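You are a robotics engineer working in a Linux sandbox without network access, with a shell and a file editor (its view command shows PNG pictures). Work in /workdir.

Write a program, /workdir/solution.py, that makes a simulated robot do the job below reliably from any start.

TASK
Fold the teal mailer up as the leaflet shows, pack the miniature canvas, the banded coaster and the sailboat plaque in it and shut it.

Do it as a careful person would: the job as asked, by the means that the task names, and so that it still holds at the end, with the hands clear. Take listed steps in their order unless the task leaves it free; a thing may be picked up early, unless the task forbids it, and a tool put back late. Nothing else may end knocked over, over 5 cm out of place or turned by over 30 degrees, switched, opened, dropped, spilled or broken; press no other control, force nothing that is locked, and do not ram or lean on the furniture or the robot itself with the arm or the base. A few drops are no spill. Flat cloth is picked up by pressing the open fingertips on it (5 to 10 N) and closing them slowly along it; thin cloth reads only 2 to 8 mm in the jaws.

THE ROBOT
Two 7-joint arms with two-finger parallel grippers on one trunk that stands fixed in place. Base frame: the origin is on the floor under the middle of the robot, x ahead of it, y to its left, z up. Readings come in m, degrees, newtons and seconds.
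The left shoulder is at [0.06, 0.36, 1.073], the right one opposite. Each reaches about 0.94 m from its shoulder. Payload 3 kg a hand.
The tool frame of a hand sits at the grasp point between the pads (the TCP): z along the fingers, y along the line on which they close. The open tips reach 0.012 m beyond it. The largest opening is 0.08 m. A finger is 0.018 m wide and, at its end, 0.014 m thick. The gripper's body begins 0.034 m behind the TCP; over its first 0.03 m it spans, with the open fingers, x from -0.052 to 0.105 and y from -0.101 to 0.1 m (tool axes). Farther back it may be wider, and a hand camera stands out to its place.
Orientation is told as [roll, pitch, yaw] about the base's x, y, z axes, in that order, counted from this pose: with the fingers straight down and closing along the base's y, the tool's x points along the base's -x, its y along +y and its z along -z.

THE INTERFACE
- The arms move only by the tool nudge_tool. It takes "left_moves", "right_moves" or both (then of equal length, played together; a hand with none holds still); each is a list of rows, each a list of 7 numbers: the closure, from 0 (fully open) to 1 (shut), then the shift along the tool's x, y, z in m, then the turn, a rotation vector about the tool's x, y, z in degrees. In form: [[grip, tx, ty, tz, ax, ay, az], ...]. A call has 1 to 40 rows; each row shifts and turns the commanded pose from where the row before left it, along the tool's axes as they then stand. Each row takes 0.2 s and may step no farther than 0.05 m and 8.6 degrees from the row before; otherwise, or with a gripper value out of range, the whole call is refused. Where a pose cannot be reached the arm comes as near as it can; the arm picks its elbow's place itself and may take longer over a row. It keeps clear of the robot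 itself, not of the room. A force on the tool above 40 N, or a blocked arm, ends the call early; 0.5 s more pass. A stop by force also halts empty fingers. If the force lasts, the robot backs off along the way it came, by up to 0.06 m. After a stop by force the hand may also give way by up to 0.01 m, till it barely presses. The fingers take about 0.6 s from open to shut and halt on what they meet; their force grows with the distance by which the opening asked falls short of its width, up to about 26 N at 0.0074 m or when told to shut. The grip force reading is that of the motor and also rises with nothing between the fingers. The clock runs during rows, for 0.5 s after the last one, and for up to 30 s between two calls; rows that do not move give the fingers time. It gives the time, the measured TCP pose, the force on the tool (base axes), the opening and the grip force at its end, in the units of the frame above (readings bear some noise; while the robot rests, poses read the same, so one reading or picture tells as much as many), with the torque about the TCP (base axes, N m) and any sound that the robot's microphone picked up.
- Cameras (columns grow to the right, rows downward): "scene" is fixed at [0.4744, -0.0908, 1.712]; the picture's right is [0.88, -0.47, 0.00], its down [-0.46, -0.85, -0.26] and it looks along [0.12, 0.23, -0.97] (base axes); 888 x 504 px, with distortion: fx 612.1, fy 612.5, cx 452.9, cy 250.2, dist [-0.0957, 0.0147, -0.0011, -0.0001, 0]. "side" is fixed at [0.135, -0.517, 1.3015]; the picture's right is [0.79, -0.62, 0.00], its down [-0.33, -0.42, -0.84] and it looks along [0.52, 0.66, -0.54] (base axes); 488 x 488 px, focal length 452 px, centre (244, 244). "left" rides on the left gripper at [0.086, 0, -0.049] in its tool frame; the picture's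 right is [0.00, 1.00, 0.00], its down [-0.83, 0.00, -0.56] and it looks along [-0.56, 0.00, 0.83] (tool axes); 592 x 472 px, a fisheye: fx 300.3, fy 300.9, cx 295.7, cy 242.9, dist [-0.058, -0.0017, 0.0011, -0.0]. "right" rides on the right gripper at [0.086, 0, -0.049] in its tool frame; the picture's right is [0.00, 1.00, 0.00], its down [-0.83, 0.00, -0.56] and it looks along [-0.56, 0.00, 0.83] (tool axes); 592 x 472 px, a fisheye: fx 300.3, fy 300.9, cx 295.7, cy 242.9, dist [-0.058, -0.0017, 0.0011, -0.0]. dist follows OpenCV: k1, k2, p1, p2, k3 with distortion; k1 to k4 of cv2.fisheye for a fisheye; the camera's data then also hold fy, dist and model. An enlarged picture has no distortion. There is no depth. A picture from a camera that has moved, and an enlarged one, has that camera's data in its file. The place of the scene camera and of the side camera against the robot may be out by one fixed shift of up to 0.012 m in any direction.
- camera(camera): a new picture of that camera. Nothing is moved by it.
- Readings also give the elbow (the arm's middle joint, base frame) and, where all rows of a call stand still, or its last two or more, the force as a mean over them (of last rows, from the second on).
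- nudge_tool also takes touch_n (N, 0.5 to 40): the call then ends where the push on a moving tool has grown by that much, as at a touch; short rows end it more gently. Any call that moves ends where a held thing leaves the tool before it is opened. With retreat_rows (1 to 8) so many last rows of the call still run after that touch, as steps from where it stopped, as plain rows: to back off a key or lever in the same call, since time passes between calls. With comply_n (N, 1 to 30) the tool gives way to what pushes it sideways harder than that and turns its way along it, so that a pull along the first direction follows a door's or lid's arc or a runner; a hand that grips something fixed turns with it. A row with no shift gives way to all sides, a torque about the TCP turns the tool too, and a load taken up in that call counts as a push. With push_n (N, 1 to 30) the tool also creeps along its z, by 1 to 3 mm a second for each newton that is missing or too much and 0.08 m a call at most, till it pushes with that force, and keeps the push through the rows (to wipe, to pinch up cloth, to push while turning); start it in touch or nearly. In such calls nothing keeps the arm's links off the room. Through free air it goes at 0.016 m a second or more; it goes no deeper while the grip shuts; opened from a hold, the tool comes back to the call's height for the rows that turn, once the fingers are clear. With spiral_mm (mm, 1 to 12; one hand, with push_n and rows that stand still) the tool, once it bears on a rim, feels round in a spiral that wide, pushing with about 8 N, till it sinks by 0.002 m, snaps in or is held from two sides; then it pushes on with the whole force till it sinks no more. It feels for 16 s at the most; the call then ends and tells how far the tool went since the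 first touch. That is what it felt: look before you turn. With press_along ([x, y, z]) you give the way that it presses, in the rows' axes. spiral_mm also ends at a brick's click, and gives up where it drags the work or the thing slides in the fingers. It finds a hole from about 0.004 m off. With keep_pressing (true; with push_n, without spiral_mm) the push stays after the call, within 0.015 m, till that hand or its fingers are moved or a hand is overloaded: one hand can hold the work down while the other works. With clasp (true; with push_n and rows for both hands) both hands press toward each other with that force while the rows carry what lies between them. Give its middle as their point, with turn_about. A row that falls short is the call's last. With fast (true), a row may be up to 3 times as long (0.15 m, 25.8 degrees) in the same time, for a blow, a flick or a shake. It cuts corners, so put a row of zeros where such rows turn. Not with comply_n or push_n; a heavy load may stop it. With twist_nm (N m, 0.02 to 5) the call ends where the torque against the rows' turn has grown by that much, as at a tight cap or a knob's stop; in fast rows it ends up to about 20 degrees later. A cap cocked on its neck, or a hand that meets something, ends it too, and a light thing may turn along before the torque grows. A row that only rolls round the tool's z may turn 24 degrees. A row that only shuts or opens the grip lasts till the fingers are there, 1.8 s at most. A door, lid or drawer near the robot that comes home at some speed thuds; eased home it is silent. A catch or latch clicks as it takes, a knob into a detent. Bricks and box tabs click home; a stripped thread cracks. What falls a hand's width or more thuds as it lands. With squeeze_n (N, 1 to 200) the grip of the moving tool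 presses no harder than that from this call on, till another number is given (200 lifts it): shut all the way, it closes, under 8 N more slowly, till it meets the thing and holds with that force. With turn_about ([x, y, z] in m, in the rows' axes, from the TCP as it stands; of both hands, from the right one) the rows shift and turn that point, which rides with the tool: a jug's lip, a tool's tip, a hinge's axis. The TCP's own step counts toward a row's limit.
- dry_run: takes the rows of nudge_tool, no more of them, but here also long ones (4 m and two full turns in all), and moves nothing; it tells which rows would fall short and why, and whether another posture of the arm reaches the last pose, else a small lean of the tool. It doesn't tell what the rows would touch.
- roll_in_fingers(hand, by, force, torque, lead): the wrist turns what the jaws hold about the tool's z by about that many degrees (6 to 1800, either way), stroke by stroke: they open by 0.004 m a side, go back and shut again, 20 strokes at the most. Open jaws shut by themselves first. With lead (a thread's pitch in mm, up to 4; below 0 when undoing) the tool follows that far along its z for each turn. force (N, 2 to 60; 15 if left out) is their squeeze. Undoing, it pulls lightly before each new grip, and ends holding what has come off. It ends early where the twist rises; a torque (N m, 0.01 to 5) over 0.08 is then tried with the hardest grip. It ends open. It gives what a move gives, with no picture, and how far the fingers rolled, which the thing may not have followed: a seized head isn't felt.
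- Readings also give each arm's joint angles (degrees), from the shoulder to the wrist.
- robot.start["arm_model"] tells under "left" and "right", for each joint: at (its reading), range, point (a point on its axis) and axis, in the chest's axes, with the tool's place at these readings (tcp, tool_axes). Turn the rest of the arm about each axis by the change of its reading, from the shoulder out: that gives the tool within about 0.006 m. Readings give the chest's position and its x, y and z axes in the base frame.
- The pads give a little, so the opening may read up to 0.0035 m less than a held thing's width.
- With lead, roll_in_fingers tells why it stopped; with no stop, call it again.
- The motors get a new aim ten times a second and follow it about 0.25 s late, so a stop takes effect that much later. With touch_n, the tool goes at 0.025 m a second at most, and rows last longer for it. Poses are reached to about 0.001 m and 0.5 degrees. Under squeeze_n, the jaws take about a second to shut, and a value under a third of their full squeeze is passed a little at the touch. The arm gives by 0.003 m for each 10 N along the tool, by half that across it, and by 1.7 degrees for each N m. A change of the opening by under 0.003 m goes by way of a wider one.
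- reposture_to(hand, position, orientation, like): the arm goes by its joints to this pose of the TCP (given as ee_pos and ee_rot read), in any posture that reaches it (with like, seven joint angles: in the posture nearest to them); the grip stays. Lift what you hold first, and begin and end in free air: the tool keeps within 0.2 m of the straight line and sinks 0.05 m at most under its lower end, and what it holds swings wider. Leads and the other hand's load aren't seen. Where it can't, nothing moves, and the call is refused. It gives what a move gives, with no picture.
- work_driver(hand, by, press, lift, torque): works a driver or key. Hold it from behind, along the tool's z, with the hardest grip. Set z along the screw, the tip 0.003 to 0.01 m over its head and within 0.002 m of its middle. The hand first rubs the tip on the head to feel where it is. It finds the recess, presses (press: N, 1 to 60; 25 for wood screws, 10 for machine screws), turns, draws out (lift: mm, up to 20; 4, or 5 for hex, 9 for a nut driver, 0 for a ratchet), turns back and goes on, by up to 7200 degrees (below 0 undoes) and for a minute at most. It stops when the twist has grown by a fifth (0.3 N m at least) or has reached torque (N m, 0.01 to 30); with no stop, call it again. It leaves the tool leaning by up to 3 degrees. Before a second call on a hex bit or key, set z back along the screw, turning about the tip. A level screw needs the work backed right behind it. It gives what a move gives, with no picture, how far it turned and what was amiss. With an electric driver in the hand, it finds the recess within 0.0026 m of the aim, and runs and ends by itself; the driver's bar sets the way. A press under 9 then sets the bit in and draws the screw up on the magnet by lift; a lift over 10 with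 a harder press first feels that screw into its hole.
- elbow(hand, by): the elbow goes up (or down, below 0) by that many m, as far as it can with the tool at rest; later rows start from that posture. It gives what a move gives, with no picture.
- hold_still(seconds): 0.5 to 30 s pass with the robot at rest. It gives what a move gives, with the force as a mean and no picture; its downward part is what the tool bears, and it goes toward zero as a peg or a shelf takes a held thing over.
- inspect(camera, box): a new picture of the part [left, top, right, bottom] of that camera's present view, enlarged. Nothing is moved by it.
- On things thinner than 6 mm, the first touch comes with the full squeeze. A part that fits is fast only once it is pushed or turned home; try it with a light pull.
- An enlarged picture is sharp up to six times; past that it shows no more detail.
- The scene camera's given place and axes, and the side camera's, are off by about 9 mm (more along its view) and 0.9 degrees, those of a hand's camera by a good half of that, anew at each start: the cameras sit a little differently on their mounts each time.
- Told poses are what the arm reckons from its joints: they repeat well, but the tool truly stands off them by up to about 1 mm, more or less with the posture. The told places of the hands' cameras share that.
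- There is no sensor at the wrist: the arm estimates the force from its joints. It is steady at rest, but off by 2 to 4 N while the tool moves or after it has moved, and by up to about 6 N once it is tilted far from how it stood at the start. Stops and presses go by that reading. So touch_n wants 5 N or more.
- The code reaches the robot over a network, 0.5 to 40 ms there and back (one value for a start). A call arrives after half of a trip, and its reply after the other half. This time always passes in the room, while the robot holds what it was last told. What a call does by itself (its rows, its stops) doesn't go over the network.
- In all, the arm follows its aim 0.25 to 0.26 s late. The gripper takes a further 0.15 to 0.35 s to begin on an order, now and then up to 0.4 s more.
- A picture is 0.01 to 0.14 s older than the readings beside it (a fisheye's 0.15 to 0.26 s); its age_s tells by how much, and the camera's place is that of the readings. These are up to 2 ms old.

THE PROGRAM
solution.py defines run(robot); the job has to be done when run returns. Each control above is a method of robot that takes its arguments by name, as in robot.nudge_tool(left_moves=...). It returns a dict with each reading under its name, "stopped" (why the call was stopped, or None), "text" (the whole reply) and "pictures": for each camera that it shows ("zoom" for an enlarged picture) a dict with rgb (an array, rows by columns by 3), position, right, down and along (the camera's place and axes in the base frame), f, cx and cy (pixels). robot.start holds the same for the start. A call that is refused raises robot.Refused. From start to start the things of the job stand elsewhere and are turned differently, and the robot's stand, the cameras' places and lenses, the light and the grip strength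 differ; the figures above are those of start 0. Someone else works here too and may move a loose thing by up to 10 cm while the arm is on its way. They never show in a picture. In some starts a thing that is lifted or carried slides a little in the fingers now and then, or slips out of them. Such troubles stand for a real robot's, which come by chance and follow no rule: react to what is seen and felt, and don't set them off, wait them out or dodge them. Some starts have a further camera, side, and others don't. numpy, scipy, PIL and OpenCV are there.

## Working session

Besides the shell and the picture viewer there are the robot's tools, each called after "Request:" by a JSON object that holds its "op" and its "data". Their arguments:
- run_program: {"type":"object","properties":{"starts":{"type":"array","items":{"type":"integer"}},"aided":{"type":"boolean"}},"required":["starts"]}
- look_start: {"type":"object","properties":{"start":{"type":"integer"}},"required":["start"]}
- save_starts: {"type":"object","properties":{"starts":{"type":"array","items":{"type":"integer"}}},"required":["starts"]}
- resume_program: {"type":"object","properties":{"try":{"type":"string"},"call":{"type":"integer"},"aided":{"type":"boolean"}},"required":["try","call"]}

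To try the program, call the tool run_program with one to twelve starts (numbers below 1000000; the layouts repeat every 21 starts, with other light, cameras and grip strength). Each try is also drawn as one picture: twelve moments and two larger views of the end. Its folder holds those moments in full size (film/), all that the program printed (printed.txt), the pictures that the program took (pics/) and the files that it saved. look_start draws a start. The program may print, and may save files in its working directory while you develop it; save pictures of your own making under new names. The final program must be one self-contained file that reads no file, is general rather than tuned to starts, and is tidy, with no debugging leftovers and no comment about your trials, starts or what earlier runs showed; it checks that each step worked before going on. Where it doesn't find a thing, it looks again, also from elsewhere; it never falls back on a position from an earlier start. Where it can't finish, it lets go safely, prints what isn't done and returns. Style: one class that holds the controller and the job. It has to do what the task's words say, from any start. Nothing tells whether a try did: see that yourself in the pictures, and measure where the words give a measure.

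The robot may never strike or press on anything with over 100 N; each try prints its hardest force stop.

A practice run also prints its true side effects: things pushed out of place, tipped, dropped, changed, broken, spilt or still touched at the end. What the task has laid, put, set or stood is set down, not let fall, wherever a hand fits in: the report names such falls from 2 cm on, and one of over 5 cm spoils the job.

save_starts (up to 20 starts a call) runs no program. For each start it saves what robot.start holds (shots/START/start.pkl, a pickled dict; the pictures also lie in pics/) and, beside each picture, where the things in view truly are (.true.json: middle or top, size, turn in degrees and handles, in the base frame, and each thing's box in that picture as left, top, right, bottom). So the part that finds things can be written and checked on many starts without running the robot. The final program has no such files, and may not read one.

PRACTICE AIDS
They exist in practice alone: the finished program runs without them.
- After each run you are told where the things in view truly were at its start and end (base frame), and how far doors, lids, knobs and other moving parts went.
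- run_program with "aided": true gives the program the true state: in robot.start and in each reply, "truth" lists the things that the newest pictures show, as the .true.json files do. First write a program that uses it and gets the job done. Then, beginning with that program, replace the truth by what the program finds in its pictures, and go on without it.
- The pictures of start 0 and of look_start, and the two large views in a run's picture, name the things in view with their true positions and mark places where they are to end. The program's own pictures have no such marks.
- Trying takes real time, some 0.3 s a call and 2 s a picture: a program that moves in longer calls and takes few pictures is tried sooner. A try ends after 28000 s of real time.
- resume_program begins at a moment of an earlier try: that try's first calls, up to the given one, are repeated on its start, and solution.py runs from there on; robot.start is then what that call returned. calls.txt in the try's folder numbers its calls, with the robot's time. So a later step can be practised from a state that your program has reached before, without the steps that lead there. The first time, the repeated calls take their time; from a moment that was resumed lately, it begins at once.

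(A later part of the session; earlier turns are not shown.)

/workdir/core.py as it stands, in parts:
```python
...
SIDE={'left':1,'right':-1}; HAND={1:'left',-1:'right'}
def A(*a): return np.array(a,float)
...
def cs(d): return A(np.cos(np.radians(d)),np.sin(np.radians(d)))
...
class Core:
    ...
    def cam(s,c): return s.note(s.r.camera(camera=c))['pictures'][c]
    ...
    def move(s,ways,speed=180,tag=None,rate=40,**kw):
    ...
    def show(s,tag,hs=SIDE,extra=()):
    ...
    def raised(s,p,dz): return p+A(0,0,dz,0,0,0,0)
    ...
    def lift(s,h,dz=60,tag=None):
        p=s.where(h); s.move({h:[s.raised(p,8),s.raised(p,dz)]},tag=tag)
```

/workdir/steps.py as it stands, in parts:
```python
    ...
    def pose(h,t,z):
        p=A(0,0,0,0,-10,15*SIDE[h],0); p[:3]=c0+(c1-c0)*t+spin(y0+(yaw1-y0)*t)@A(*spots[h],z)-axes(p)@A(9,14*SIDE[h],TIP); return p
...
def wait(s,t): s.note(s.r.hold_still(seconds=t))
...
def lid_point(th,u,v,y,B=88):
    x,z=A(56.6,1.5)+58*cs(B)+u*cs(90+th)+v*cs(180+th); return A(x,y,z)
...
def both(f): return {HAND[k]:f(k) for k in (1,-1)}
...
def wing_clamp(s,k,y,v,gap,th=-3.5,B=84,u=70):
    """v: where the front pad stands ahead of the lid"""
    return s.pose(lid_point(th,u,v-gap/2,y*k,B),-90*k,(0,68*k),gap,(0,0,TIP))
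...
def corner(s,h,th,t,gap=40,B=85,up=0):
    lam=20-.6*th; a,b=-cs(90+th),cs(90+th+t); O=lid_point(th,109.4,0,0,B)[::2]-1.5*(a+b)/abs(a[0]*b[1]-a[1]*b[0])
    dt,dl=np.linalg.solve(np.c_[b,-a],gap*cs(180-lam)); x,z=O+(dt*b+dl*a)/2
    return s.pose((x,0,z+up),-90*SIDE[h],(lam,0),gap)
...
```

```bash
cd /workdir; cat core.py; wc -l steps.py
```

```text
"""dev motion layer. A pose is [x,y,z (mm, base frame), yaw, lean x, lean y (deg), gap (mm)]"""
import numpy as np, cv2
from scipy.spatial.transform import Rotation as Rot
from lib import SHORT, project
np.set_printoptions(precision=1,suppress=True,linewidth=170)
DOWN=np.diag([-1.,1.,-1.]); TIP=12.4; TABLE=740.
SIDE={'left':1,'right':-1}; HAND={1:'left',-1:'right'}
def A(*a): return np.array(a,float)
def turn(v): return Rot.from_rotvec(v,degrees=True).as_matrix()
def spin(d): return turn([0,0,d])
def axes(p): return turn([-p[5],p[4],0])@spin(p[3])@DOWN
def cs(d): return A(np.cos(np.radians(d)),np.sin(np.radians(d)))
def swing(R):
    up=-R[:,2]; n=np.hypot(*up[:2]); lean=up[:2]/max(n,1e-9)*np.degrees(np.arctan2(n,up[2]))
    F=turn([-lean[1],lean[0],0]).T@R@DOWN
    return np.degrees(np.arctan2(F[1,0],F[0,0])),*lean
class Stop(Exception): pass
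def guarded(f):
    def run(robot):
        s=Core(robot)
        try: f(s)
        except Stop: print('STOPPED'); s.cam('side')
    return run
class Core:
    strict=True; joints=True
    def __init__(s,robot):
        s.r=robot; s.told={}; s.th={}; s.note(robot.start); s.gap={}
        for h in SIDE:
            o=s.now[h+'_opening']*1000; s.gap[h]=80. if o>78 else 0. if o<8 else o
        s.c=A(500,100,TABLE); s.yaw=0.
    def note(s,r):
        if 'left_ee_pos' in r: s.now=r
        s.fresh=set()
        for t in r.get('truth',[]): s.th[t['name']]=t; s.fresh.add(t['name'])
        return r
    def cam(s,c): return s.note(s.r.camera(camera=c))['pictures'][c]
    def truth_frame(s):
        m=s.th['teal mailer']; s.c=A(m['centre'][0]*1000,m['centre'][1]*1000,TABLE); s.yaw=(m['yaw']+270)%360-180
    def ang(s,k): return s.th.get('teal mailer '+{v:n for n,v in SHORT.items()}[k],{'now':75})['now']
    def world(s,p): return s.c+spin(s.yaw)@np.asarray(p,float)
    def local(s,p): return spin(s.yaw).T@(np.asarray(p,float)-s.c)
    def where(s,h):
        p=np.array(s.now[h+'_ee_pos'])*1000
        yaw,lx,ly=swing(Rot.from_euler('xyz',s.now[h+'_ee_rot'],degrees=True).as_matrix()@DOWN)
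        guess=np.degrees(np.arctan2(p[1]-360*SIDE[h],p[0]-60))+SIDE[h]*s.now[h+'_joint angles'][6]
        return A(*p,guess+(yaw-guess+180)%360-180,lx,ly,s.gap[h])
    def pose(s,at,yaw,lean=(0,0),gap=0,point=(0,0,TIP)):
        p=A(0,0,0,yaw+s.yaw,*(spin(s.yaw)[:2,:2]@lean),gap); p[:3]=s.world(at)-axes(p)@point; return p
    def tip(s,h,point=(0,0,TIP)):
        p=s.where(h); return s.local(p[:3]+axes(p)@point)
    def move(s,ways,speed=180,tag=None,rate=40,**kw):
        ways={h:[s.where(h)]+(list(w) if np.ndim(w)==2 else [w]) for h,w in ways.items()}
        rows={h:[] for h in ways}
        for i in range(1,max(map(len,ways.values()))):
            seg={h:(w[min(i-1,len(w)-1)],w[min(i,len(w)-1)]) for h,w in ways.items()}
            n=int(max(max(np.linalg.norm((b-a)[:3])/speed*5,np.linalg.norm((b-a)[3:6])/rate*5) for a,b in seg.values())+0.999) or 1
            for h,(a,b) in seg.items():
                for k in range(n):
                    p,q=a+(b-a)*k/n,a+(b-a)*(k+1)/n; R=axes(p)
                    rows[h].append([float(v) for v in (np.clip(1-b[6]/80,0,1),*(R.T@(q-p)[:3]/1000),*Rot.from_matrix(R.T@axes(q)).as_rotvec(degrees=True))])
        for h,w in ways.items(): s.gap[h]=w[-1][6]
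        for i in range(0,len(rows[h]),40):
            r=s.note(s.r.nudge_tool(**{h+'_moves':v[i:i+40] for h,v in rows.items()},**kw))
            if r['stopped']: break
        extra=[l for l in r['text'].split('\n') if not any(l.startswith(k) for k in ('t:','left_','right_','chest','left joints','right joints','stops so far'))]
        extra=[e for e in extra if not (tag is None and ('touch_n' in kw and '40 N' not in e or 'push_n' in kw and not r['stopped']))]
        if tag is not None or extra: s.show(tag,ways,extra)
        if s.strict and ('out of reach' in r['text'] or 'limit at 40' in r['text']): raise Stop()
        return r
    def show(s,tag,hs=SIDE,extra=()):
        o=f"[{s.now['t']:.0f}] {tag}"
        for h in hs:
            o+=f" |{h[0].upper()} {s.tip(h).round().astype(int)} F{(spin(s.yaw).T@s.now[h+'_wrist_force']).round().astype(int)} op{s.now[h+'_opening']*1000:.1f}"
            if s.joints: o+=f" q{np.round(s.now[h+'_joint angles']).astype(int)}"
            if isinstance(hs,dict) and np.ndim(hs[h]):
                e=(s.where(h)-hs[h][-1])[:6]
                if np.abs(e).max()>2: o+=f" err{e}"
        o+=' |'
        for k,v in SHORT.items():
            n='teal mailer '+k
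            if n in s.fresh and abs(s.th[n]['now']-s.told.get(v,0))>1.5: s.told[v]=s.th[n]['now']; o+=f" {v}={s.th[n]['now']:.0f}"
        if 'teal mailer' in s.fresh:
            m=s.th['teal mailer']; o+=f" M{s.local(np.array(m['centre'])*1000).round().astype(int).tolist()} {(m['yaw']+270-s.yaw)%360-180:.0f}/{m.get('tilt')}"
        print(' '.join(o.split()),*[e[:150] for e in extra])
    def dry(s,ways):
        rows={}
        for h,w in ways.items():
            w=[s.where(h)]+list(w); rows[h+'_moves']=[[float(v) for v in (np.clip(1-q[6]/80,0,1),*(axes(p).T@(q-p)[:3]/1000),*Rot.from_matrix(axes(p).T@axes(q)).as_rotvec(degrees=True))] for p,q in zip(w,w[1:])]
        return s.r.dry_run(**rows)['text']
    def raised(s,p,dz): return p+A(0,0,dz,0,0,0,0)
    def press(s,h,p,force=16):
        s.move({h:s.raised(p,4)},60)
        s.move({h:s.raised(p,-5)},5,touch_n=6)
        s.move({h:[s.where(h)]*6},push_n=force,keep_pressing=True,press_along=list(axes(p).T@A(0,0,-1)))
    def lift(s,h,dz=60,tag=None):
        p=s.where(h); s.move({h:[s.raised(p,8),s.raised(p,dz)]},tag=tag)
317 steps.py
```

```bash
cd /workdir; cat steps.py
```

```text
from core import *
L,R='left','right'
def drag(s,spots,c1,yaw1,force=10):
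    c0,y0=s.c.copy(),s.yaw
    def pose(h,t,z):
        p=A(0,0,0,0,-10,15*SIDE[h],0); p[:3]=c0+(c1-c0)*t+spin(y0+(yaw1-y0)*t)@A(*spots[h],z)-axes(p)@A(9,14*SIDE[h],TIP); return p
    s.move({h:pose(h,0,50) for h in spots}); s.move({h:pose(h,0,6) for h in spots},80)
    s.move({h:pose(h,0,2.5) for h in spots},6)
    n=int(abs(yaw1-y0)/4)+2
    s.move({h:[pose(h,0,2.5)]*5+[pose(h,t,2.5) for t in np.linspace(0,1,n)[1:]] for h in spots},50,push_n=force,tag='drag')
    s.move({h:[s.raised(s.where(h),d) for d in (8,70)] for h in spots},tag='up')
def front(s):
    hp=s.pose((52,-28,3),90,(0,-20),80,point=(9,0,TIP))
    B=lambda x,z,lean=-30:s.pose((x,35,z),0,(lean,0),0,(-9,0,TIP))
    s.move({R:s.raised(hp,50),L:B(-135,60)})
    s.press(R,hp,16)
    s.move({L:[B(-130,0),B(-120,-18),B(-103,-18)]},80,tag='under')
    s.move({L:[B(-103,0),B(-98,18),B(-85,34),B(-58,42,-20)]},50,tag='90')
    s.move({L:B(-100,42,-10)},tag='off')
    P=lambda a,gap=0,r=40:s.pose((-56.5-r*cs(a)[0],32,1.5+r*cs(a)[1]),-90,(a-90,0),gap)
    s.lift(R,80); s.move({R:s.pose((60,-200,120),90,(0,-20),80),L:B(-100,90,0)})
    s.move({L:[P(75,60,80),P(75,60)]})
    s.move({L:P(75)},tag='pinch'); print(s.now['left_gripper_force'])
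    s.move({L:[P(90),P(100),P(112)]},30,tag='112',rate=20)
    s.move({L:[P(100),P(92)]},30,tag='92',rate=20)
    s.move({L:P(92,60)},tag='open'); s.cam('side')
    s.note(s.r.hold_still(seconds=10)); s.show('10s')

def wait(s,t): s.note(s.r.hold_still(seconds=t))
def hold_chain(s,k,force=20):
    h=HAND[k]; hp=s.pose((0,178*k,3),-90*k,(0,15*k),80,point=(9,0,TIP))
    s.move({h:s.raised(hp,70)}); s.press(h,hp,force)
def front_crease(s,h=L,y=20):
    C=lambda t,r=46:s.pose((-56.5-r*cs(t)[0]-1.5*cs(t)[1],y,1.5+r*cs(t)[1]-1.5*cs(t)[0]),0,(-15,5*SIDE[h]),0,(-9,0,TIP))
    s.move({h:[s.raised(C(10,65),70),C(10,65),C(15)]},120)
    s.move({h:[C(t) for t in range(30,131,10)]+[C(140)]},80); wait(s,5); s.show('F held',[h])
    s.move({h:[C(120),C(100),C(80),C(60),C(60,100)]},120,tag='F set')
def ear_pose(s,k,e,theta,a,r,rho,yaw,lean,gap=0,back=0,out=0):
    u=A(e*cs(theta)[0],0,cs(theta)[1]); n=A(-e*cs(theta)[1],0,cs(theta)[0]); y=A(0,k,0)
    d=cs(a)[0]*y+cs(a)[1]*n; m=cs(a)[1]*y-cs(a)[0]*n
    w=np.abs(axes(A(0,0,0,yaw,*lean)).T@m)
    return s.pose(A(56.5*e,90*k,1.5)+rho*u+r*d+m*(1.5+back+w@[9,7 if gap else 14,4]),yaw,lean,gap,(0,k*(gap/2+7) if gap else 0,TIP-4+out))
def front_ear_way(s,k,theta=80):
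    E=lambda a,r,**kw:ear_pose(s,k,-1,theta,a,r,32,0,(0,12*k),**kw)
    return [E(0,38,back=12,out=60),E(0,38,back=12)],[E(a,38-a*.04) for a in (0,25,50,75,95,108)]
def back_ear_way(s,k,theta=72):
    E=lambda a,yaw,lx,ly,**kw:ear_pose(s,k,1,theta,a,42-a*.06,37,yaw*k,(lx,ly*k),60,**kw)
    return [E(0,-72,-7,30,back=9,out=60),E(0,-72,-7,30,back=9)],[E(*v) for v in ((0,-72,-7,30),(25,-65,-7,32),(50,-50,-10,32),(75,-42,-8,28),(100,-30,-10,22),(118,-24,-12,18))]
def ears(s,k):
    h=HAND[k]
    a,b=back_ear_way(s,k,s.ang('B')); s.move({h:a},tag='behind'); s.move({h:b},60); wait(s,3); s.show('eB held',[h]); s.cam('side')
    p=b[2]; s.move({h:[b[-2],b[-3],p,p-np.r_[axes(p)[:,2]*60,0,0,0,0]]},100,tag='eB set')
    s.cam('scene'); s.truth_frame()
    a,b=front_ear_way(s,k,s.ang('F')); s.move({h:a}); s.move({h:b},60); wait(s,3); s.show('eF held',[h])
    s.move({h:[b[-2],b[-3],b[-4],s.raised(b[-4],60)]},100,tag='eF set')
def rolled(s,p,k,roll):
    """pose p carried along as side k of the tray is rolled up"""
    Q=spin(s.yaw)@turn([roll*k,0,0])@spin(-s.yaw); o=s.world((0,-93*k,0)); y,lx,ly=swing(Q@axes(p))
    return A(*(o+Q@(p[:3]-o)),p[3]+(y-p[3]+180)%360-180,lx,ly,p[6])
def grip_front(s,k,lean=0,gap=0,r=45):
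    return s.pose((-56.5+r*cs(lean)[1],64*k,1.5+r*cs(lean)[0]),-90*k,(lean,17*k),gap,(0,0,0))
def side_poses(s,k):
    pad=lambda y,z,lean=44,gap=80:s.pose((0,y*k,z),0,(-6*(lean<20),lean*k),gap,(0,k*gap/2,TIP))
    lead=lambda y,z,lean=30,gap=50:s.pose((0,y*k,z),0,(0,lean*k),gap,(0,-k*(gap/2+14),TIP))
    arc=lambda a,lean,r=106:pad(93.3+r*cs(a)[0]+2*cs(a)[1],1.5+r*cs(a)[1]-2*cs(a)[0],lean)
    return dict(near=[(pad(235,30),10),(pad(226,-22),10),(pad(209,-22),10)],
      up=[(pad(209,-6),10),(pad(206,20),7),(pad(199,40),3),(pad(188,56,48),0),(pad(172,57,54),0),(arc(39,55,85),0),(arc(55,55,77),0),(arc(72,52,71),0),(arc(92,50,66),0)],
      back=[(arc(70,50,72),0),(arc(48,55,84),0),(arc(36,55,90),0),(arc(36,50,140),0),(arc(52,35,160),0),(lead(170,135),0),(lead(205,110),0),(lead(200,68),0)],
      fold=[(lead(160,80),0),(lead(125,92),0),(lead(95,96),0),(lead(68,88),0),(lead(48,70,30,42),0)],
      over=[(pad(96,43,15,40),0),(pad(96,42,5,38),0)],
      fork=[(pad(96,34,0,32),0),(pad(96,26,0,24),0),(pad(96,24,0,17),0)],shut=[(s.pose((0,90*k,24),0,(0,0),0),0)])
def side(s,k):
    h,o=HAND[k],HAND[-k]; W=side_poses(s,k); f=s.ang('F')-90; G=grip_front(s,-k,f)
    s.move({o:[grip_front(s,-k,f,50,110),grip_front(s,-k,f,50)],h:[s.raised(rolled(s,W['near'][0][0],k,10),20)]*2}); s.move({o:grip_front(s,-k,f)},tag='pinch')
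    s.move({o:[G,rolled(s,G,k,10)]},60,tag='rolled')
    for n,w in W.items():
        for p,roll in w:
            p=rolled(s,p,k,roll); g=rolled(s,G,k,roll)
            s.move({h:[p,p],o:[g,g]},80); s.show(n,[h])
            if n in ('over','fork'): s.cam(h)
        s.cam(h)
    s.move({h:s.where(h)+A(0,0,0,0,0,0,30)},tag='open'); s.lift(h,70,'up'); s.cam(h); s.show('end')
def base_pose(s,k): return s.pose((94,68*k,3),-90*k,(0,22*k),80,point=(9,0,TIP))
def front_wall(s,k=-1,over=3.5):
    h,o=HAND[k],HAND[-k]
    B=lambda x,z,side=0:s.pose((x,45*k,z),-90*k,(-14,side*k),80,(0,-40*k,TIP))
    C=lambda t,r=48:B(-56.5-r*cs(t)[0]-1.5*cs(t)[1],1.5+r*cs(t)[1]-1.5*cs(t)[0],5)
    edge=280 if s.c[0]<450 else 380; dx=edge-25-(s.c[0]-114.5); hp=base_pose(s,-k)
    s.move({o:s.raised(hp,50)}); s.press(o,hp,8)
    p=s.where(o); down=list(axes(p).T@A(0,0,-1))
    s.move({o:[p]*4+[p+A(dx,0,0,0,0,0,0)]},40,push_n=8,press_along=down,tag='drag'); s.move({o:[s.where(o)]*6},push_n=16,press_along=down,keep_pressing=True)
    s.cam('scene'); s.truth_frame()
    s.move({h:[B(-124,60),B(-124,5)]}); s.move({h:B(-122,-8)},30,tag='down')
    arc=lambda t:B(-56.5-58*cs(t)[0]-1.5*cs(t)[1]+2+over*max(0,1-t/70),58*cs(t)[1]+1.5-1.5*cs(t)[0]-8,t/20)
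    s.move({h:arc(0)},20,tag='on'); w=s.where(h)
    s.move({h:[w+arc(10)-arc(0)]+[arc(t) for t in range(20,101,10)]+[C(t) for t in (115,130,140,146)]},60); wait(s,5); s.cam(h); s.show('F held',[h])
    s.move({h:[C(120),C(100),C(80),C(60)]},120); s.cam(h); s.show('F set',[h])
def back_wall(s,k=-1):
    h,o=HAND[k],HAND[-k]
    def P(th,lean,gap=0,r=44,y=62,d=113.1): return s.pose((56.6-d*cs(th)[0]+r*cs(lean)[1],y*k,1.5+d*cs(th)[1]+r*cs(lean)[0]),-90*k,(lean,14*k),gap,(0,0,0))
    s.move({h:P(0,-12,60)}); s.move({h:P(0,-12)},tag='pinch'); s.move({h:P(0,0)})
    s.lift(o,90); s.c[0]=min(s.c[0],470); s.move({h:P(0,0)},60,tag='pull')
    hp=s.pose((196,-98*k,3),180*k,(8,-12*k),0,point=(9,14*k,TIP)); s.move({o:[s.pose((170,-130*k,100),135*k,(5,-15*k)),s.raised(hp,60)]},tag='over'); s.press(o,hp,16)
    lean=lambda th:max(0,(th-70)*.3)
    s.move({h:[P(t,lean(t),d=114) for t in range(10,141,10)]},80); wait(s,5); s.cam(h); s.cam(o); s.show('B held')
    s.move({h:[P(t,lean(t),d=114) for t in range(130,89,-10)]},100)
    s.move({o:[s.raised(s.where(o),10),s.pose((215,-140*k,70),180*k,(8,-12*k)),s.pose((190,-330*k,200),130*k,(0,-10*k))]})
    s.move({h:[P(t,-t*(90-t)/90,d=115) for t in range(80,-1,-10)]},80); s.cam(h); s.cam('scene'); s.show('down')
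def ear_grip(s,k,theta,a=90,gap=0,out=0,lean=18,side=10):
    u=A(cs(theta)[0],0,cs(theta)[1]); n=A(-cs(theta)[1],0,cs(theta)[0])
    at=A(56.6,90*k,1.5)+43*u+31*(cs(a)[0]*A(0,k,0)+cs(a)[1]*n)
    return s.pose(at,(a-90)*k,(90-theta-lean,side*k),gap,(0,0,out))
def recrease(s,k=-1):
    h=HAND[k]
    def P(lean,gap=0,r=44): return s.pose((-56.5+r*cs(lean)[1],62*k,2.5+r*cs(lean)[0]),-90*k,(lean,14*k),gap,(0,0,0))
    s.c[0]=460 if s.c[0]<400 else 540; s.c[1]=140; s.yaw=0
    s.move({h:[s.raised(s.where(h),4),s.raised(P(0),3),P(0)]},80); hold_chain(s,-k,25)
    C=lambda t,r=48:s.pose((-56.5-r*cs(t)[0]-1.5*cs(t)[1],-22*k,1.5+r*cs(t)[1]-1.5*cs(t)[0]),-90*k,(-22,8*k),50,(0,-25*k,TIP))
    s.move({h:[P(-22),P(-22,50)]}); s.cam(h); s.show('open',[h])
    s.move({h:[C(25,52)+A(0,0,8,0,0,0,0),C(40,52)]}); s.move({h:[C(t,54-t*.06) for t in (60,75,90,105,120,132,142)]},100); s.show('arc',[h])
    s.move({h:[s.where(h)]*25},push_n=10,press_along=list(axes(s.where(h)).T@spin(s.yaw)@A(.5,0,-.87))); s.cam(h); s.show('F held',[h])
    s.move({h:[C(130),C(110),C(90),C(70),s.raised(C(70),60)]},120); s.cam(h); s.show('F set',[h])
def ear_top(s,k,theta,a,up=0,d=41):
    u=A(cs(theta)[0],0,cs(theta)[1]); n=A(-cs(theta)[1],0,cs(theta)[0])
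    at=A(56.6,90*k,1.5+up)+(54.4-(d-27)*.51)*u+d*(cs(a)[0]*A(0,k,0)+cs(a)[1]*n)
    return s.pose(at,0,(-20,24*k),0,(0,0,TIP))
def side2(s,k):
    h,o=HAND[k],HAND[-k]; W=side_poses(s,k); f=s.ang('F')-90; G=grip_front(s,-k,f)
    s.move({o:[grip_front(s,-k,f,50,110),grip_front(s,-k,f,50)],h:[s.raised(rolled(s,W['near'][0][0],k,10),20)]*2}); s.move({o:grip_front(s,-k,f)},tag='pinch')
    G=grip_front(s,-k,0); s.move({o:[G,rolled(s,G,k,10)]},60,tag='rolled')
    for n in ('near','up','back','fold','over'):
        s.joints=False
        for p,roll in W[n]: s.move({h:[rolled(s,p,k,roll)],o:[rolled(s,G,k,roll)]},80); s.cam(h); s.show(n,[h])
def hold_front(s,k,lean=0,gap=0,r=46,y=58):
    return s.pose((-56.5+r*cs(lean)[1],y*k,1.5+r*cs(lean)[0]),-90*k,(lean,15*k),gap,(0,0,0))
def chain_pose(s,k,a,phi,gap=0,out=0,r=48):
    y,z=A(93.3,1.5)+58*cs(a)+6.8*cs((a+phi)/2)+(r+out)*cs(phi)
    return s.pose((0,y*k,z),0,(0,(90-phi)*k),gap,(0,0,0))
def raise_chain(s,k,roll=16):
    h,o=HAND[k],HAND[-k]; f=s.ang('F')-90; G=hold_front(s,-k); C=lambda *a,**kw:chain_pose(s,k,*a,**kw)
    s.move({o:[hold_front(s,-k,f,50,110),hold_front(s,-k,f,50)],h:[s.raised(rolled(s,C(0,16,60,45),k,roll),30)]*2}); s.move({o:hold_front(s,-k,f)},tag='pinch')
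    s.move({o:[G,rolled(s,G,k,roll)]},60,tag='rolled')
    s.move({h:[rolled(s,C(0,16,60,d),k,roll) for d in (45,0)]},80); s.cam(h); s.show('at',[h])
    s.move({h:rolled(s,C(0,16),k,roll)}); s.cam(h); s.show('pinch',[h]); s.joints=False
    for a,phi,ro in ((15,38,9),(30,55,0),(50,72,0),(70,85,0),(88,92,0)):
        s.move({h:rolled(s,C(a,phi),k,ro),o:rolled(s,G,k,ro)},60)
    wait(s,3); s.cam(h); s.show('raised'); s.joints=True
    s.move({h:[C(88,92,8),C(80,85,10),C(70,75,14),C(55,62,40),C(45,55,50,5),C(45,55,50,45)]},60); s.cam(h); s.show('free')
def push_over(s,k):
    h=HAND[k]; lead=lambda y,z,lean=30,gap=50:s.pose((0,y*k,z),0,(-6,lean*k),gap,(0,-k*(gap/2+14),TIP))
    pad=lambda y,z,lean,gap:s.pose((0,y*k,z),0,(-6,lean*k),gap,(0,k*gap/2,TIP))
    s.move({h:[lead(215,105),lead(200,58)]}); s.joints=False
    for p in (lead(165,68),lead(130,84),lead(95,92),lead(68,86),lead(48,70,30,42),pad(96,42,9,38)): s.move({h:p},60); s.cam(h); s.show('over',[h])
def ear_top(s,k,e,theta,a,up=0,d=41):
    u=A(e*cs(theta)[0],0,cs(theta)[1]); n=A(-e*cs(theta)[1],0,cs(theta)[0])
    at=A(56.6*e,90*k,1.5+up)+(54.4-(d-27)*.51)*u+d*(cs(a)[0]*A(0,k,0)+cs(a)[1]*n)
    return s.pose(at,0,(-14-13*e,22*k),0,(0,0,TIP))
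def hold_ear(s,k,e=1,force=8,d=41,up=50):
    h=HAND[k]; w='FB'[e>0]; th,a=s.ang(w),s.ang('e'+'RL'[k>0]+w); T=lambda t,up=0:ear_top(s,k,e,t,a,up,d)
    s.move({h:[T(th,up),T(th,8)]},100); s.move({h:T(th,-8)},8,touch_n=5); s.cam(h); s.show('touch',[h])
    w=s.where(h); down=list(axes(w).T@A(0,0,-1))
    s.move({h:[w]*3+[w+T(t)-T(th) for t in np.linspace(th,90,6)[1:]]+[w+T(90)-T(th)]*4},25,push_n=force,press_along=down,keep_pressing=True); s.cam(h); s.cam('scene'); s.show('upright',[h])
def fork(s,k):
    h=HAND[k]; pad=lambda y,z,lean,gap:s.pose((0,y*k,z),0,(-5,lean*k),gap,(0,k*gap/2,TIP)); P=lambda z,gap:s.pose((0,90*k,z),0,(-3,0),gap)
    s.move({h:[pad(96,34,4,32),pad(96,28,0,24),pad(96,24,0,17),P(21,12.5),P(21,12.5)]},25,tag='fork')
    s.move({h:[P(21,0)]*5},squeeze_n=200); s.cam(h); s.show('clamp',[h])
def latch(s,k):
    h=HAND[k]; P=lambda z,gap:s.pose((0,90*k,z),0,(-3,0),gap)
    s.move({h:[s.where(h)]*8},squeeze_n=7)
    for f in (18,26,30):
        r=s.move({h:[s.where(h)]*15},push_n=f,tag='push'); s.cam(h); print(r[h+'_gripper_force'],[s.ang('RL'[k>0]+x) for x in 'oti'])
    s.move({h:[P(19,24)]*2},squeeze_n=200); s.lift(h,70); s.cam(h); s.show('up',[h])
def raise_chain(s,k,roll=16):
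    h,o=HAND[k],HAND[-k]; f=s.ang('F')-90; G=hold_front(s,-k); C=lambda *a,**kw:chain_pose(s,k,*a,**kw)
    near=s.raised(rolled(s,C(0,16,60,45),k,roll),30)
    if s.gap[o]: s.move({o:[hold_front(s,-k,f,50,110),hold_front(s,-k,f,50)],h:[near]*2}); s.move({o:hold_front(s,-k,f)},tag='pinch')
    else: s.move({h:near})
    s.move({o:[G,rolled(s,G,k,roll)]},60,tag='rolled')
    s.move({h:[rolled(s,C(0,16,60,d),k,roll) for d in (45,0)]},80)
    s.move({h:rolled(s,C(0,16),k,roll)}); s.cam(h); s.show('pinch',[h])
    W=((15,38,9),(30,55,0),(50,72,0),(70,85,0),(88,92,0))
    s.move({h:[rolled(s,C(a,phi),k,ro) for a,phi,ro in W],o:[rolled(s,G,k,ro) for a,phi,ro in W]},60)
    wait(s,3); s.cam(h); s.show('raised')
    for p in (C(70,75),C(55,58),C(55,58,40),C(50,55,50,45)): s.move({h:p},60); s.cam(h); s.show('free',[h])
def latch(s,k):
    h=HAND[k]
    s.move({h:[s.where(h)]*6},squeeze_n=7)
    for f in (22,26,30):
        r=s.move({h:[s.where(h)]*15},push_n=f); s.cam(h); s.show('push',[h]); print('click' in r['text'])
        if 'click' in r['text']: break
    p=s.where(h); p[6]=30; s.move({h:[s.raised(p,3)]*2},squeeze_n=200); s.lift(h,70); s.cam(h); s.show('up',[h])
def shift(s,k,x,y,yaw=0):
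    h=HAND[k]
    s.move({h:[hold_front(s,k,0,40,120),hold_front(s,k,0,40)]}); s.move({h:hold_front(s,k)}); s.c[:2]=x,y; s.yaw=yaw; s.move({h:hold_front(s,k)},80)
    s.move({h:[hold_front(s,k,0,40)]*2+[hold_front(s,k,0,40,130)]}); s.cam('scene'); s.truth_frame()
def pack(s,name,width,turn_,x,y,low=3):
    h=R; t=s.th[name]; yaw=0 if turn_ is None else (t['yaw']+turn_+90)%180-90
    P=lambda z,gap:A(t['centre'][0]*1000,t['centre'][1]*1000,TABLE+TIP+z,yaw,0,0,gap)
    s.move({h:[P(110,80)]}); s.cam(h); t=s.th[name]; s.move({h:[P(30,80),P(low,80)]}); s.move({h:P(low,0)},tag='grip'); s.move({h:P(32,0)}); wait(s,1); s.show('lifted',[h])
    k=np.sign(y); Q=lambda z,gap=0,lean=12,dy=0:s.pose((x,y+dy,z),0,(0,-lean*k),gap,(0,0,TIP+low))
    z0=3.5+width/2*np.sin(np.radians(12))
    s.move({h:[s.pose((-20,-270,32),0),s.pose((-20,-190,32),0),s.pose((-20,-160,76),0),s.pose((min(x,0),y,76),0)]}); s.move({h:[Q(60,0,6,-3*k),Q(30,0,12,-3*k),Q(z0+3),Q(z0)]},60,tag='down')
    s.move({h:[Q(z0,width+8)]*3},tag='open'); s.move({h:[Q(30,width+8,12,-4*k),Q(75,width+8,6,-6*k)]}); s.cam(h); t=s.th[name]; print(name,s.local(np.array(t['centre'])*1000),t['yaw']-s.yaw,t['tilt'])
    if turn_ is None:
        s.move({h:[s.pose((x-42,y,40),0,(0,-12*k)),s.pose((x-42,y,12),0,(0,-12*k))]}); s.move({h:s.pose((21-36,y,12),0,(0,-12*k))},40,tag='pushed'); s.move({h:[s.pose((-22,y,14),0,(0,-12*k)),s.pose((-22,y,85),0)]})
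        s.cam(h); print(s.local(np.array(s.th[name]['centre'])*1000))
    s.move({h:[s.pose((-25,y,90),0,(0,0),80),s.pose((-40,-280,110),0,(0,0),80)]})
def turned(s,p,at,by):
    Q=turn(spin(s.yaw)@by); o=s.world(at); y,lx,ly=swing(Q@axes(p))
    return A(*(o+Q@(p[:3]-o)),p[3]+(y-p[3]+180)%360-180,lx,ly,p[6])
def lid_point(th,u,v,y,B=88):
    x,z=A(56.6,1.5)+58*cs(B)+u*cs(90+th)+v*cs(180+th); return A(x,y,z)
def wing_pinch(s,k,w,gap=0,out=0,th=-3.5,B=84):
    p=s.pose(lid_point(th,74,0,114*k,B),-90*k,(0,35*k),gap,(0,0,out))
    return turned(s,turned(s,p,lid_point(th,74,0,82*k,B),A(0,0,w*k)),lid_point(th,74,0,0,B),A(0,-th,0))
def wing_push(s,k,w,th=0,v=49,u=78,off=0):
    return s.pose(lid_point(th,u,v*cs(w)[1],k*(83.5+v*cs(w)[0]+off)),-90*k,(0,50*k),0,(-9,0,TIP))
def both(f): return {HAND[k]:f(k) for k in (1,-1)}
def wings(s):
    s.move(both(lambda k:[wing_pinch(s,k,0,50,70),wing_pinch(s,k,0,50)]),tag='at')
    s.move(both(lambda k:wing_pinch(s,k,0))); s.cam(L); s.cam(R); s.show('pinch')
    s.move(both(lambda k:[wing_pinch(s,k,w) for w in (15,30,42,52)]),60); s.cam(L); s.cam(R); s.show('bent')
    s.move(both(lambda k:[wing_pinch(s,k,38),wing_pinch(s,k,24),wing_pinch(s,k,24,30),wing_pinch(s,k,24,30,45)]),60); s.cam(L); s.cam(R); s.cam('scene'); s.show('free')
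    s.move(both(lambda k:[wing_push(s,k,22,-3,off=22)]*2)); s.joints=False
    for w,v in ((30,49),(50,46),(70,40),(90,36),(102,34)): s.move(both(lambda k:wing_push(s,k,w,0,v)),50); s.cam(L); s.cam(R); s.show('in')
    for th in (15,30,45,54): s.move(both(lambda k:wing_push(s,k,102,th,34)),50); s.cam(L); s.cam(R); s.show('lid')
    s.move(both(lambda k:[wing_push(s,k,102,54,34,off=15),s.raised(wing_push(s,k,102,54,34,off=80),60)]),60); s.cam(L); s.cam(R); s.cam('scene'); s.show('off')
def wing_push(s,k,w,th=0,v=49,u=78,off=0,B=84):
    return s.pose(lid_point(th,u,v*cs(w)[1],k*(83.5+49*cs(w)[0]*(w<90)+v*cs(w)[0]*(w>90)+off),B),-90*k,(0,50*k),0,(-9,0,TIP))
def wings_in(s):
    s.move(both(lambda k:[wing_push(s,k,22,-3.5,40,off=14)]*2)); s.joints=False
    for w,v in ((30,42),(50,42),(70,40),(90,38),(102,36)): s.move(both(lambda k:wing_push(s,k,w,-3.5,v)),50); s.cam(L); s.cam(R); s.show('in')
    for th in (15,30,45,54): s.move(both(lambda k:wing_push(s,k,102,th,36,B=88)),50); s.cam(L); s.cam(R); s.show('lid')
    s.move(both(lambda k:[wing_push(s,k,102,54,36,off=15,B=88),s.raised(wing_push(s,k,102,54,36,off=80,B=88),60)]),60); s.cam(L); s.cam(R); s.cam('scene'); s.show('off')
def wing_clamp(s,k,y,v,gap,th=-3.5,B=84,u=70):
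    """v: where the front pad stands ahead of the lid"""
    return s.pose(lid_point(th,u,v-gap/2,y*k,B),-90*k,(0,68*k),gap,(0,0,TIP))
def wings_crease(s):
    W=lambda *a:both(lambda k:wing_clamp(s,k,*a))
    s.move(both(lambda k:[wing_clamp(s,k,150,9,48)]*2),tag='at'); s.joints=False
    for a in ((130,10,48),(118,25,48),(102,36,48),(86,39,48),(72,36,42),(60,31,36),(50,27,31)): s.move(W(*a),50); s.cam(L); s.cam(R); s.show('in')
    s.joints=True
    s.move(both(lambda k:[wing_clamp(s,k,50,8,20)*A(1,1,1,1,1,1,0)]*10),50); s.cam(L); s.cam(R); s.show('clamp')
    s.move(both(lambda k:[wing_clamp(s,k,52,33,40),wing_clamp(s,k,70,38,48),wing_clamp(s,k,130,38,48)]),60); s.cam(L); s.cam(R); s.cam('scene'); s.show('off')
def wings_crease(s):
    W=lambda *w:both(lambda k:[wing_clamp(s,k,*a) for a in w])
    s.move(W((150,9,48)),tag='at'); s.joints=False
    s.move(W((130,10,48),(118,25,48),(102,36,48),(86,39,48),(72,36,42),(60,31,36),(50,27,31)),50,tag='in')
    s.move(both(lambda k:[wing_clamp(s,k,50,8,20)*A(1,1,1,1,1,1,0)]*8),50); s.cam(L); s.cam(R); s.show('clamp')
    s.move(W((52,30,40),(56,60,70),(56,60,70),(130,60,70)),60); s.cam(L); s.cam(R); s.cam('scene'); s.show('off')
def wings(s):
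    s.move(both(lambda k:[wing_pinch(s,k,0,50,70),wing_pinch(s,k,0,50)]),tag='at')
    s.move(both(lambda k:wing_pinch(s,k,0)))
    s.move(both(lambda k:[wing_pinch(s,k,w) for w in (15,30,42,52)]),60); s.cam(L); s.cam(R); s.show('bent')
    s.move(both(lambda k:[wing_pinch(s,k,38),wing_pinch(s,k,24),wing_pinch(s,k,24,30),wing_pinch(s,k,24,30,45)]),60); s.cam(L); s.cam(R); s.cam('scene'); s.show('free'); s.truth_frame()
def tuck(s,h=L,th=-3.5,B=84):
    k=SIDE[h]; P=lambda t,gap=0,r=38:s.pose(lid_point(th,109.4+r*cs(t)[0],r*cs(t)[1],0,B),-90*k,(-t-th,0),gap,(0,0,0))
    s.move({h:[P(0,50,100),P(0,50)]},tag='at'); s.move({h:P(0)}); s.move({h:[P(t) for t in (15,30,45,56)]},60); s.cam(h); s.show('bent',[h])
    s.move({h:[P(40),P(26),P(26,30),P(26,30,85)]},60); s.cam(h); s.cam('scene'); s.show('free',[h]); s.truth_frame()
    C=lambda u,v,gap:s.pose(lid_point(th,109.4+u,v-gap/2,0,B),-90*k,(-10,0),gap)
    s.move({h:C(62,12,48)})
    for a in ((48,13,48),(36,27,48),(20,38,48),(4,41,48),(-10,37,42),(-22,31,36),(-33,27,31)): s.move({h:C(*a)},50); s.cam(h); s.cam('scene'); s.show('in',[h])
    s.move({h:[C(-35,8,20)*A(1,1,1,1,1,1,0)]*8},50); s.cam(h); s.show('clamp',[h])
    s.move({h:[C(-32,30,40),C(-28,63,72),C(-28,63,72),C(50,63,72)]},60); s.cam(h); s.cam('scene'); s.show('off',[h]); s.truth_frame()
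def tuck(s,h=L,th=-3.5,B=84,y=-15):
    k=SIDE[h]; o=HAND[-k]; P=lambda t,gap=0,r=38:s.pose(lid_point(th,109.4+r*cs(t)[0],r*cs(t)[1],y*k,B),-90*k,(-t-th,0),gap,(0,0,0))
    G=lambda gap=0,out=0:s.pose(lid_point(th,72,0,-110*k,B),90*k,(-th,-55*k),gap,(0,0,out))
    s.move({h:[P(0,50,100),P(0,50)],o:[G(50,70),G(50)]},tag='at'); s.move({h:P(0),o:G()}); s.move({h:[P(t) for t in (15,30,45,60)]},60); s.cam(h); s.cam(o); s.show('bent'); s.joints=False
    s.move({h:[P(42),P(28),P(28,30),P(28,30,85)]},60); s.cam(h); s.cam('scene'); s.show('free')
    C=lambda u,v,gap:s.pose(lid_point(th,109.4+u,v-gap/2,y*k,B),-90*k,(-10,0),gap)
    s.move({h:C(62,14,48)})
    for a in ((46,15,48),(36,27,48),(20,38,48),(4,41,48),(-10,37,42),(-22,31,36),(-33,27,31)): s.move({h:C(*a)},50); s.cam(h); s.cam(o); s.show('in')
    s.move({h:[C(-35,8,20)*A(1,1,1,1,1,1,0)]*8},50); s.cam(h); s.show('clamp',[h])
    s.move({h:[C(-32,30,40),C(-28,63,72),C(-28,63,72),C(50,63,72)]},60); s.cam(h); s.cam('scene'); s.show('off',[h])
    s.move({o:[G(40),G(40,60)]}); s.cam(o); s.cam('scene'); s.show('off',[h]); s.truth_frame()
def corner(s,h,th,t,gap=40,B=85,up=0):
    lam=20-.6*th; a,b=-cs(90+th),cs(90+th+t); O=lid_point(th,109.4,0,0,B)[::2]-1.5*(a+b)/abs(a[0]*b[1]-a[1]*b[0])
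    dt,dl=np.linalg.solve(np.c_[b,-a],gap*cs(180-lam)); x,z=O+(dt*b+dl*a)/2
    return s.pose((x,0,z+up),-90*SIDE[h],(lam,0),gap)
def shut(s,h=L):
    k=SIDE[h]; s.joints=True
    s.move({h:[corner(s,h,-7,100,40,up=70),corner(s,h,-7,100,40,up=2)]},tag='above')
    for th,t in ((0,100),(8,105),(15,108),(30,108),(45,108),(58,110),(64,110),(71,108)): s.move({h:corner(s,h,th,t)},50); s.cam(h); s.cam('scene'); s.show('lid',[h]); s.joints=False
    P=lambda th,lean:s.pose(lid_point(th,74,-1.5,0,86),-90*k,(lean,0),70,(0,35*k,TIP))
    for th in (72,80,86): s.move({h:P(th,-15)},30); s.cam(h); s.show('down',[h])
    r=s.move({h:P(93,-15)},10,touch_n=15); s.cam(h); s.show('down',[h]); wait(s,3)
    s.lift(h,70); s.cam(h); s.cam('scene'); s.show('off',[h]); wait(s,10); s.cam(h); s.cam('scene'); s.show('later',[h])
def shut(s,h=L):
    k=SIDE[h]; s.joints=False
    s.move({h:[corner(s,h,-7,100,40,up=70),corner(s,h,-7,100,40,up=2)]},tag='above'); c=s.c.copy()
    for th,t,dx in ((0,100,0),(8,105,0),(15,108,-3),(30,110,-8),(45,112,-12),(58,114,-14),(64,114,-14),(71,112,-14)):
        s.c=c+spin(s.yaw)@A(dx,0,0); s.move({h:corner(s,h,th,t)},50); s.cam(h); s.show('lid',[h])
    P=lambda th,lean:s.pose(lid_point(th,74,-1.5,0,86),-90*k,(lean,0),60,(0,30*k,TIP))
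    for th,lean in ((73,-8),(80,3),(85,8)): s.move({h:P(th,lean)},30); s.cam(h); s.show('down',[h])
    r=s.move({h:P(95,8)},10,touch_n=20); s.cam(h); s.show('down',[h]); print(r['text'][-200:]); wait(s,3); s.cam(h); s.show('held',[h])
    s.lift(h,70); s.cam(h); s.cam('scene'); s.show('off',[h]); wait(s,10); s.cam(h); s.cam('scene'); s.show('later',[h])
def finish(s,h=L):
    k=SIDE[h]; o=HAND[-k]; s.joints=False; th=-3.5; B=84
    W=lambda *w:both(lambda k:[wing_clamp(s,k,*a,u=66) for a in w]); Wk=lambda k,*w:{HAND[k]:[wing_clamp(s,k,*a,u=66) for a in w]}
    s.move(W((150,13,0),(150,13,0)),tag='at')
    s.move(W((131,13,0),(118,26,0),(102,35,0),(88,38,0)),50); s.cam(L); s.cam(R); s.show('in')
    s.move(W((88,35,44),(88,35,44)),50); s.cam(L); s.cam(R); s.show('opened')
    s.move(W((72,34,41),(60,31,36),(50,27,31)),50); s.cam(L); s.cam(R); s.show('in')
    s.move(both(lambda k:[wing_clamp(s,k,50,4.5,6,u=66)*A(1,1,1,1,1,1,0)]*8),50); s.cam(L); s.cam(R); s.show('clamp')
    free=((52,30,40),(56,60,70),(56,60,70),(130,60,70))
    s.move(Wk(k,*free),60); s.cam(h); s.show('off')
    def T(t,r,edge,lam=15): return s.pose(lid_point(th,109.4+r*cs(t)[0]+1.5*cs(t)[1],r*cs(t)[1]-1.5*cs(t)[0],0,B),-90*k,(lam,0),40,(0,-k*(20+edge),TIP))
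    s.move({h:[s.pose((40,190*k,210),-90*k,(0,45*k),40),s.pose((85,110*k,255),-90*k,(10,15*k),40),s.raised(T(-15,46,14),35),T(-12,44,14)]},tag='behind')
    for a in ((10,44,14),(35,45,14),(55,45,14),(75,46,14),(90,35,0),(100,38,0)): s.move({h:T(*a)},60); s.cam(h); s.show('tuck')
    s.move({h:corner(s,h,th,106,B=B)},30); s.cam(h); s.show('V')
    s.move(Wk(-k,*free),60); s.move({o:s.pose((0,-260*k,180),90*k,(0,-45*k),70)}); s.cam(h); s.cam(o); s.show('off')
    for th,t in ((8,106),(15,106),(30,106),(45,106),(58,108),(64,108),(71,106)):
        s.move({h:corner(s,h,th,t,B=88)},50); s.cam(h); s.cam(o); s.show('lid',[h])
    P=lambda th,lean:s.pose(lid_point(th,74,-1.5,0,88),-90*k,(lean,0),60,(0,30*k,TIP))
    for th,lean in ((73,-8),(80,3),(85,8)): s.move({h:P(th,lean)},30); s.cam(h); s.show('down',[h])
    r=s.move({h:P(95,8)},10,touch_n=15); s.cam(h); s.show('down',[h]); print('click' in r['text']); wait(s,5); s.cam(h); s.show('held',[h])
    s.lift(h,70); s.cam(h); s.cam('scene'); s.show('off',[h]); wait(s,20); s.cam(h); s.cam('scene'); s.show('later',[h])
```

```bash
cd /workdir; head -12 runs/088_start11/printed.txt | cut -c1-250; head -8 runs/084_start11/printed.txt | cut -c1-250; cat >> steps.py <<'E'
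def finish(s,h=L,u=70):
    k=SIDE[h]; o=HAND[-k]; s.joints=False; th=-3.5; B=84
    W=lambda *w:both(lambda k:[wing_clamp(s,k,*a,u=u) for a in w]); Wk=lambda k,*w:{HAND[k]:[wing_clamp(s,k,*a,u=u) for a in w]}
    s.move(W((150,9,48),(150,9,48)),tag='at')
    for a in ((130,10,48),(118,25,48),(102,36,48),(86,39,48),(72,36,42),(60,31,36),(50,27,31)): s.move(W(a),50); s.cam(L); s.cam(R); s.show('in')
    s.move(both(lambda k:[wing_clamp(s,k,50,4.5,6,u=u)*A(1,1,1,1,1,1,0)]*8),50); s.cam(L); s.cam(R); s.show('clamp')
    free=((52,30,40),(56,60,70),(56,60,70),(130,60,70))
    s.move(Wk(k,*free),60); s.cam(h); s.show('off')
    def T(t,r,edge,lam=15): return s.pose(lid_point(th,109.4+r*cs(t)[0]+1.5*cs(t)[1],r*cs(t)[1]-1.5*cs(t)[0],0,B),-90*k,(lam,0),40,(0,-k*(20+edge),TIP))
    s.move({h:[s.pose((40,190*k,210),-90*k,(0,45*k),40),s.pose((85,110*k,255),-90*k,(10,15*k),40),s.raised(T(-15,46,14),35),T(-12,44,14)]},tag='behind')
    s.move({h:[T(*a) for a in ((10,44,14),(35,45,14),(55,45,14),(75,46,14),(90,35,0),(100,38,0))]},60); s.cam(h); s.show('tuck')
    s.move({h:corner(s,h,th,106,B=B)},30); s.cam(h); s.show('V')
    s.move(Wk(-k,*free),60); s.move({o:s.pose((0,-260*k,180),90*k,(0,-45*k),70)}); s.cam(h); s.cam(o); s.show('off')
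    for th,t in ((8,106),(15,106),(30,106),(45,106),(58,108),(64,108),(71,106)):
        s.move({h:corner(s,h,th,t,B=88)},50); s.cam(h); s.cam(o); s.show('lid',[h])
    P=lambda th,lean:s.pose(lid_point(th,74,-1.5,0,88),-90*k,(lean,0),60,(0,30*k,TIP))
    for th,lean in ((73,-8),(80,3),(85,8)): s.move({h:P(th,lean)},30); s.cam(h); s.show('down',[h])
    r=s.move({h:P(95,8)},10,touch_n=15); s.cam(h); s.show('down',[h]); print('click' in r['text']); wait(s,5); s.cam(h); s.show('held',[h])
    s.lift(h,70); s.cam(h); s.cam('scene'); s.show('off',[h]); wait(s,20); s.cam(h); s.cam('scene'); s.show('later',[h])
E
```

```text
[358] at |L [ 82 150 125] F[-4 0 -1] op47.6 |R [ 82 -150 126] F[-3 3 -2] op47.6 | Lo=90 Lt=85 Li=94 Ro=90 Rt=82 Ri=98 eLB=89 eRB=89 lid=2 wL=23 wR=23 M[0, 0, 1] 0/0
[362] in |L [ 58 62 126] F[-6 27 4] op31.4 err[ 2.7 12.4 0.5 0.7 -1.6 0.8] |R [ 61 -63 124] F[ -1 -25 -2] op44.8 err[ 4.8 -13.5 -1.5 -2. -1.9 0.4] | B=84 wL=146 wR=73 M[-1, 13, 7] 6/5
[363] None |L [ 69 62 127] F[-3 0 0] op7.3 err[ 3.8 11.7 1.9 1.8 -3. 0.5] |R [ 67 -65 123] F[-3 -1 -3] op31.1 err[ 1.4 -15.2 -2.1 -2.8 -2.1 0.5] | lid=6 wL=172 wR=47 M[15, 15, 2] 4/0 stopped in row 3 (right hand): the force on the tool passed its lim
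[363] clamp |L [ 69 62 127] F[-3 0 0] op7.3 |R [ 67 -65 123] F[-3 -1 -3] op31.1 | M[14, 15, 2] 4/0
[366] off |L [ 41 131 126] F[-4 -3 -1] op70.0 |R [ 66 -62 124] F[-3 2 0] op9.5 | lid=11 wL=77 wR=28 M[8, 17, 3] 5/1
[369] behind |L [115 0 201] F[0 0 1] op40.0 | F=89 M[9, 16, 3] 5/1
[370] tuck |L [100 0 204] F[-1 -1 -1] op40.0 |R [ 66 -63 124] F[-2 2 -1] op9.5 | M[9, 16, 3] 5/1
[370] tuck |L [ 81 0 200] F[ 3 -1 1] op39.8 |R [ 65 -62 124] F[-4 3 -1] op9.2 | lid=13 tuck=11 M[9, 17, 3] 5/1
[371] tuck |L [ 67 -1 191] F[ 1 -1 6] op40.0 |R [ 65 -62 123] F[-4 2 -3] op9.2 | tuck=33 M[9, 17, 3] 5/1
[372] tuck |L [ 58 -1 176] F[ 0 -3 7] op40.3 |R [ 66 -62 124] F[-2 4 -3] op9.0 | tuck=61 M[9, 17, 3] 5/1
[373] tuck |L [ 55 0 167] F[-1 -2 8] op40.0 |R [ 65 -62 123] F[-3 4 -3] op9.0 | tuck=79 M[9, 17, 3] 5/1
[374] tuck |L [ 51 1 161] F[ 2 -1 6] op39.8 |R [ 65 -62 123] F[-4 4 -3] op9.0 | tuck=93 M[9, 17, 2] 5/1
[349] at |L [ 70 -16 195] F[ 0 -1 0] op50.4 q[ 65 16 -38 121 15 51 -72] |R [ 66 -100 123] F[-1 2 -1] op49.8 q[ -6 31 36 122 75 35 -132] | F=89 B=84 Lt=85 Ro=90 Rt=82 Ri=98 eRB=90 lid=2 M[0, 0, 1] 0/0
[352] bent |L [ 47 -15 183] F[-2 1 3] op2.8 q[116 65 -86 151 -36 -30 11] |R [ 67 -100 124] F[ 1 2 -2] op2.8 q[ -6 31 36 122 75 35 -132] | eRF=90 tuck=58 M[1, -1, 2] 1/0
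[356] free |L [ 40 -18 234] F[0 0 0] op29.7 |R [ 67 -100 124] F[-2 4 -2] op2.8 | wR=-2 tuck=27 M[1, 1, 1] 0/0
[358] in |L [ 81 -15 218] F[-5 1 9] op48.2 |R [ 68 -101 124] F[ 1 3 -1] op2.8 | eLB=89 tuck=34 M[3, 1, 2] -2/1
[359] in |L [ 68 -14 203] F[-6 3 9] op48.4 |R [ 69 -102 124] F[ 2 2 -1] op2.8 | wR=-4 tuck=58 M[6, 3, 3] -4/1
[360] in |L [ 58 -15 188] F[-2 3 4] op47.9 |R [ 68 -102 124] F[ 0 0 -1] op2.8 | tuck=79 M[6, 2, 2] -3/1
[361] in |L [ 53 -15 173] F[-2 2 3] op47.9 |R [ 68 -101 124] F[ 0 0 -1] op2.8 | wR=-3 tuck=95 M[5, 1, 1] -2/0
[362] in |L [ 53 -15 160] F[-1 1 4] op41.7 |R [ 67 -101 124] F[ 0 1 -1] op2.8 | tuck=111 M[5, 2, 1] -2/0
```

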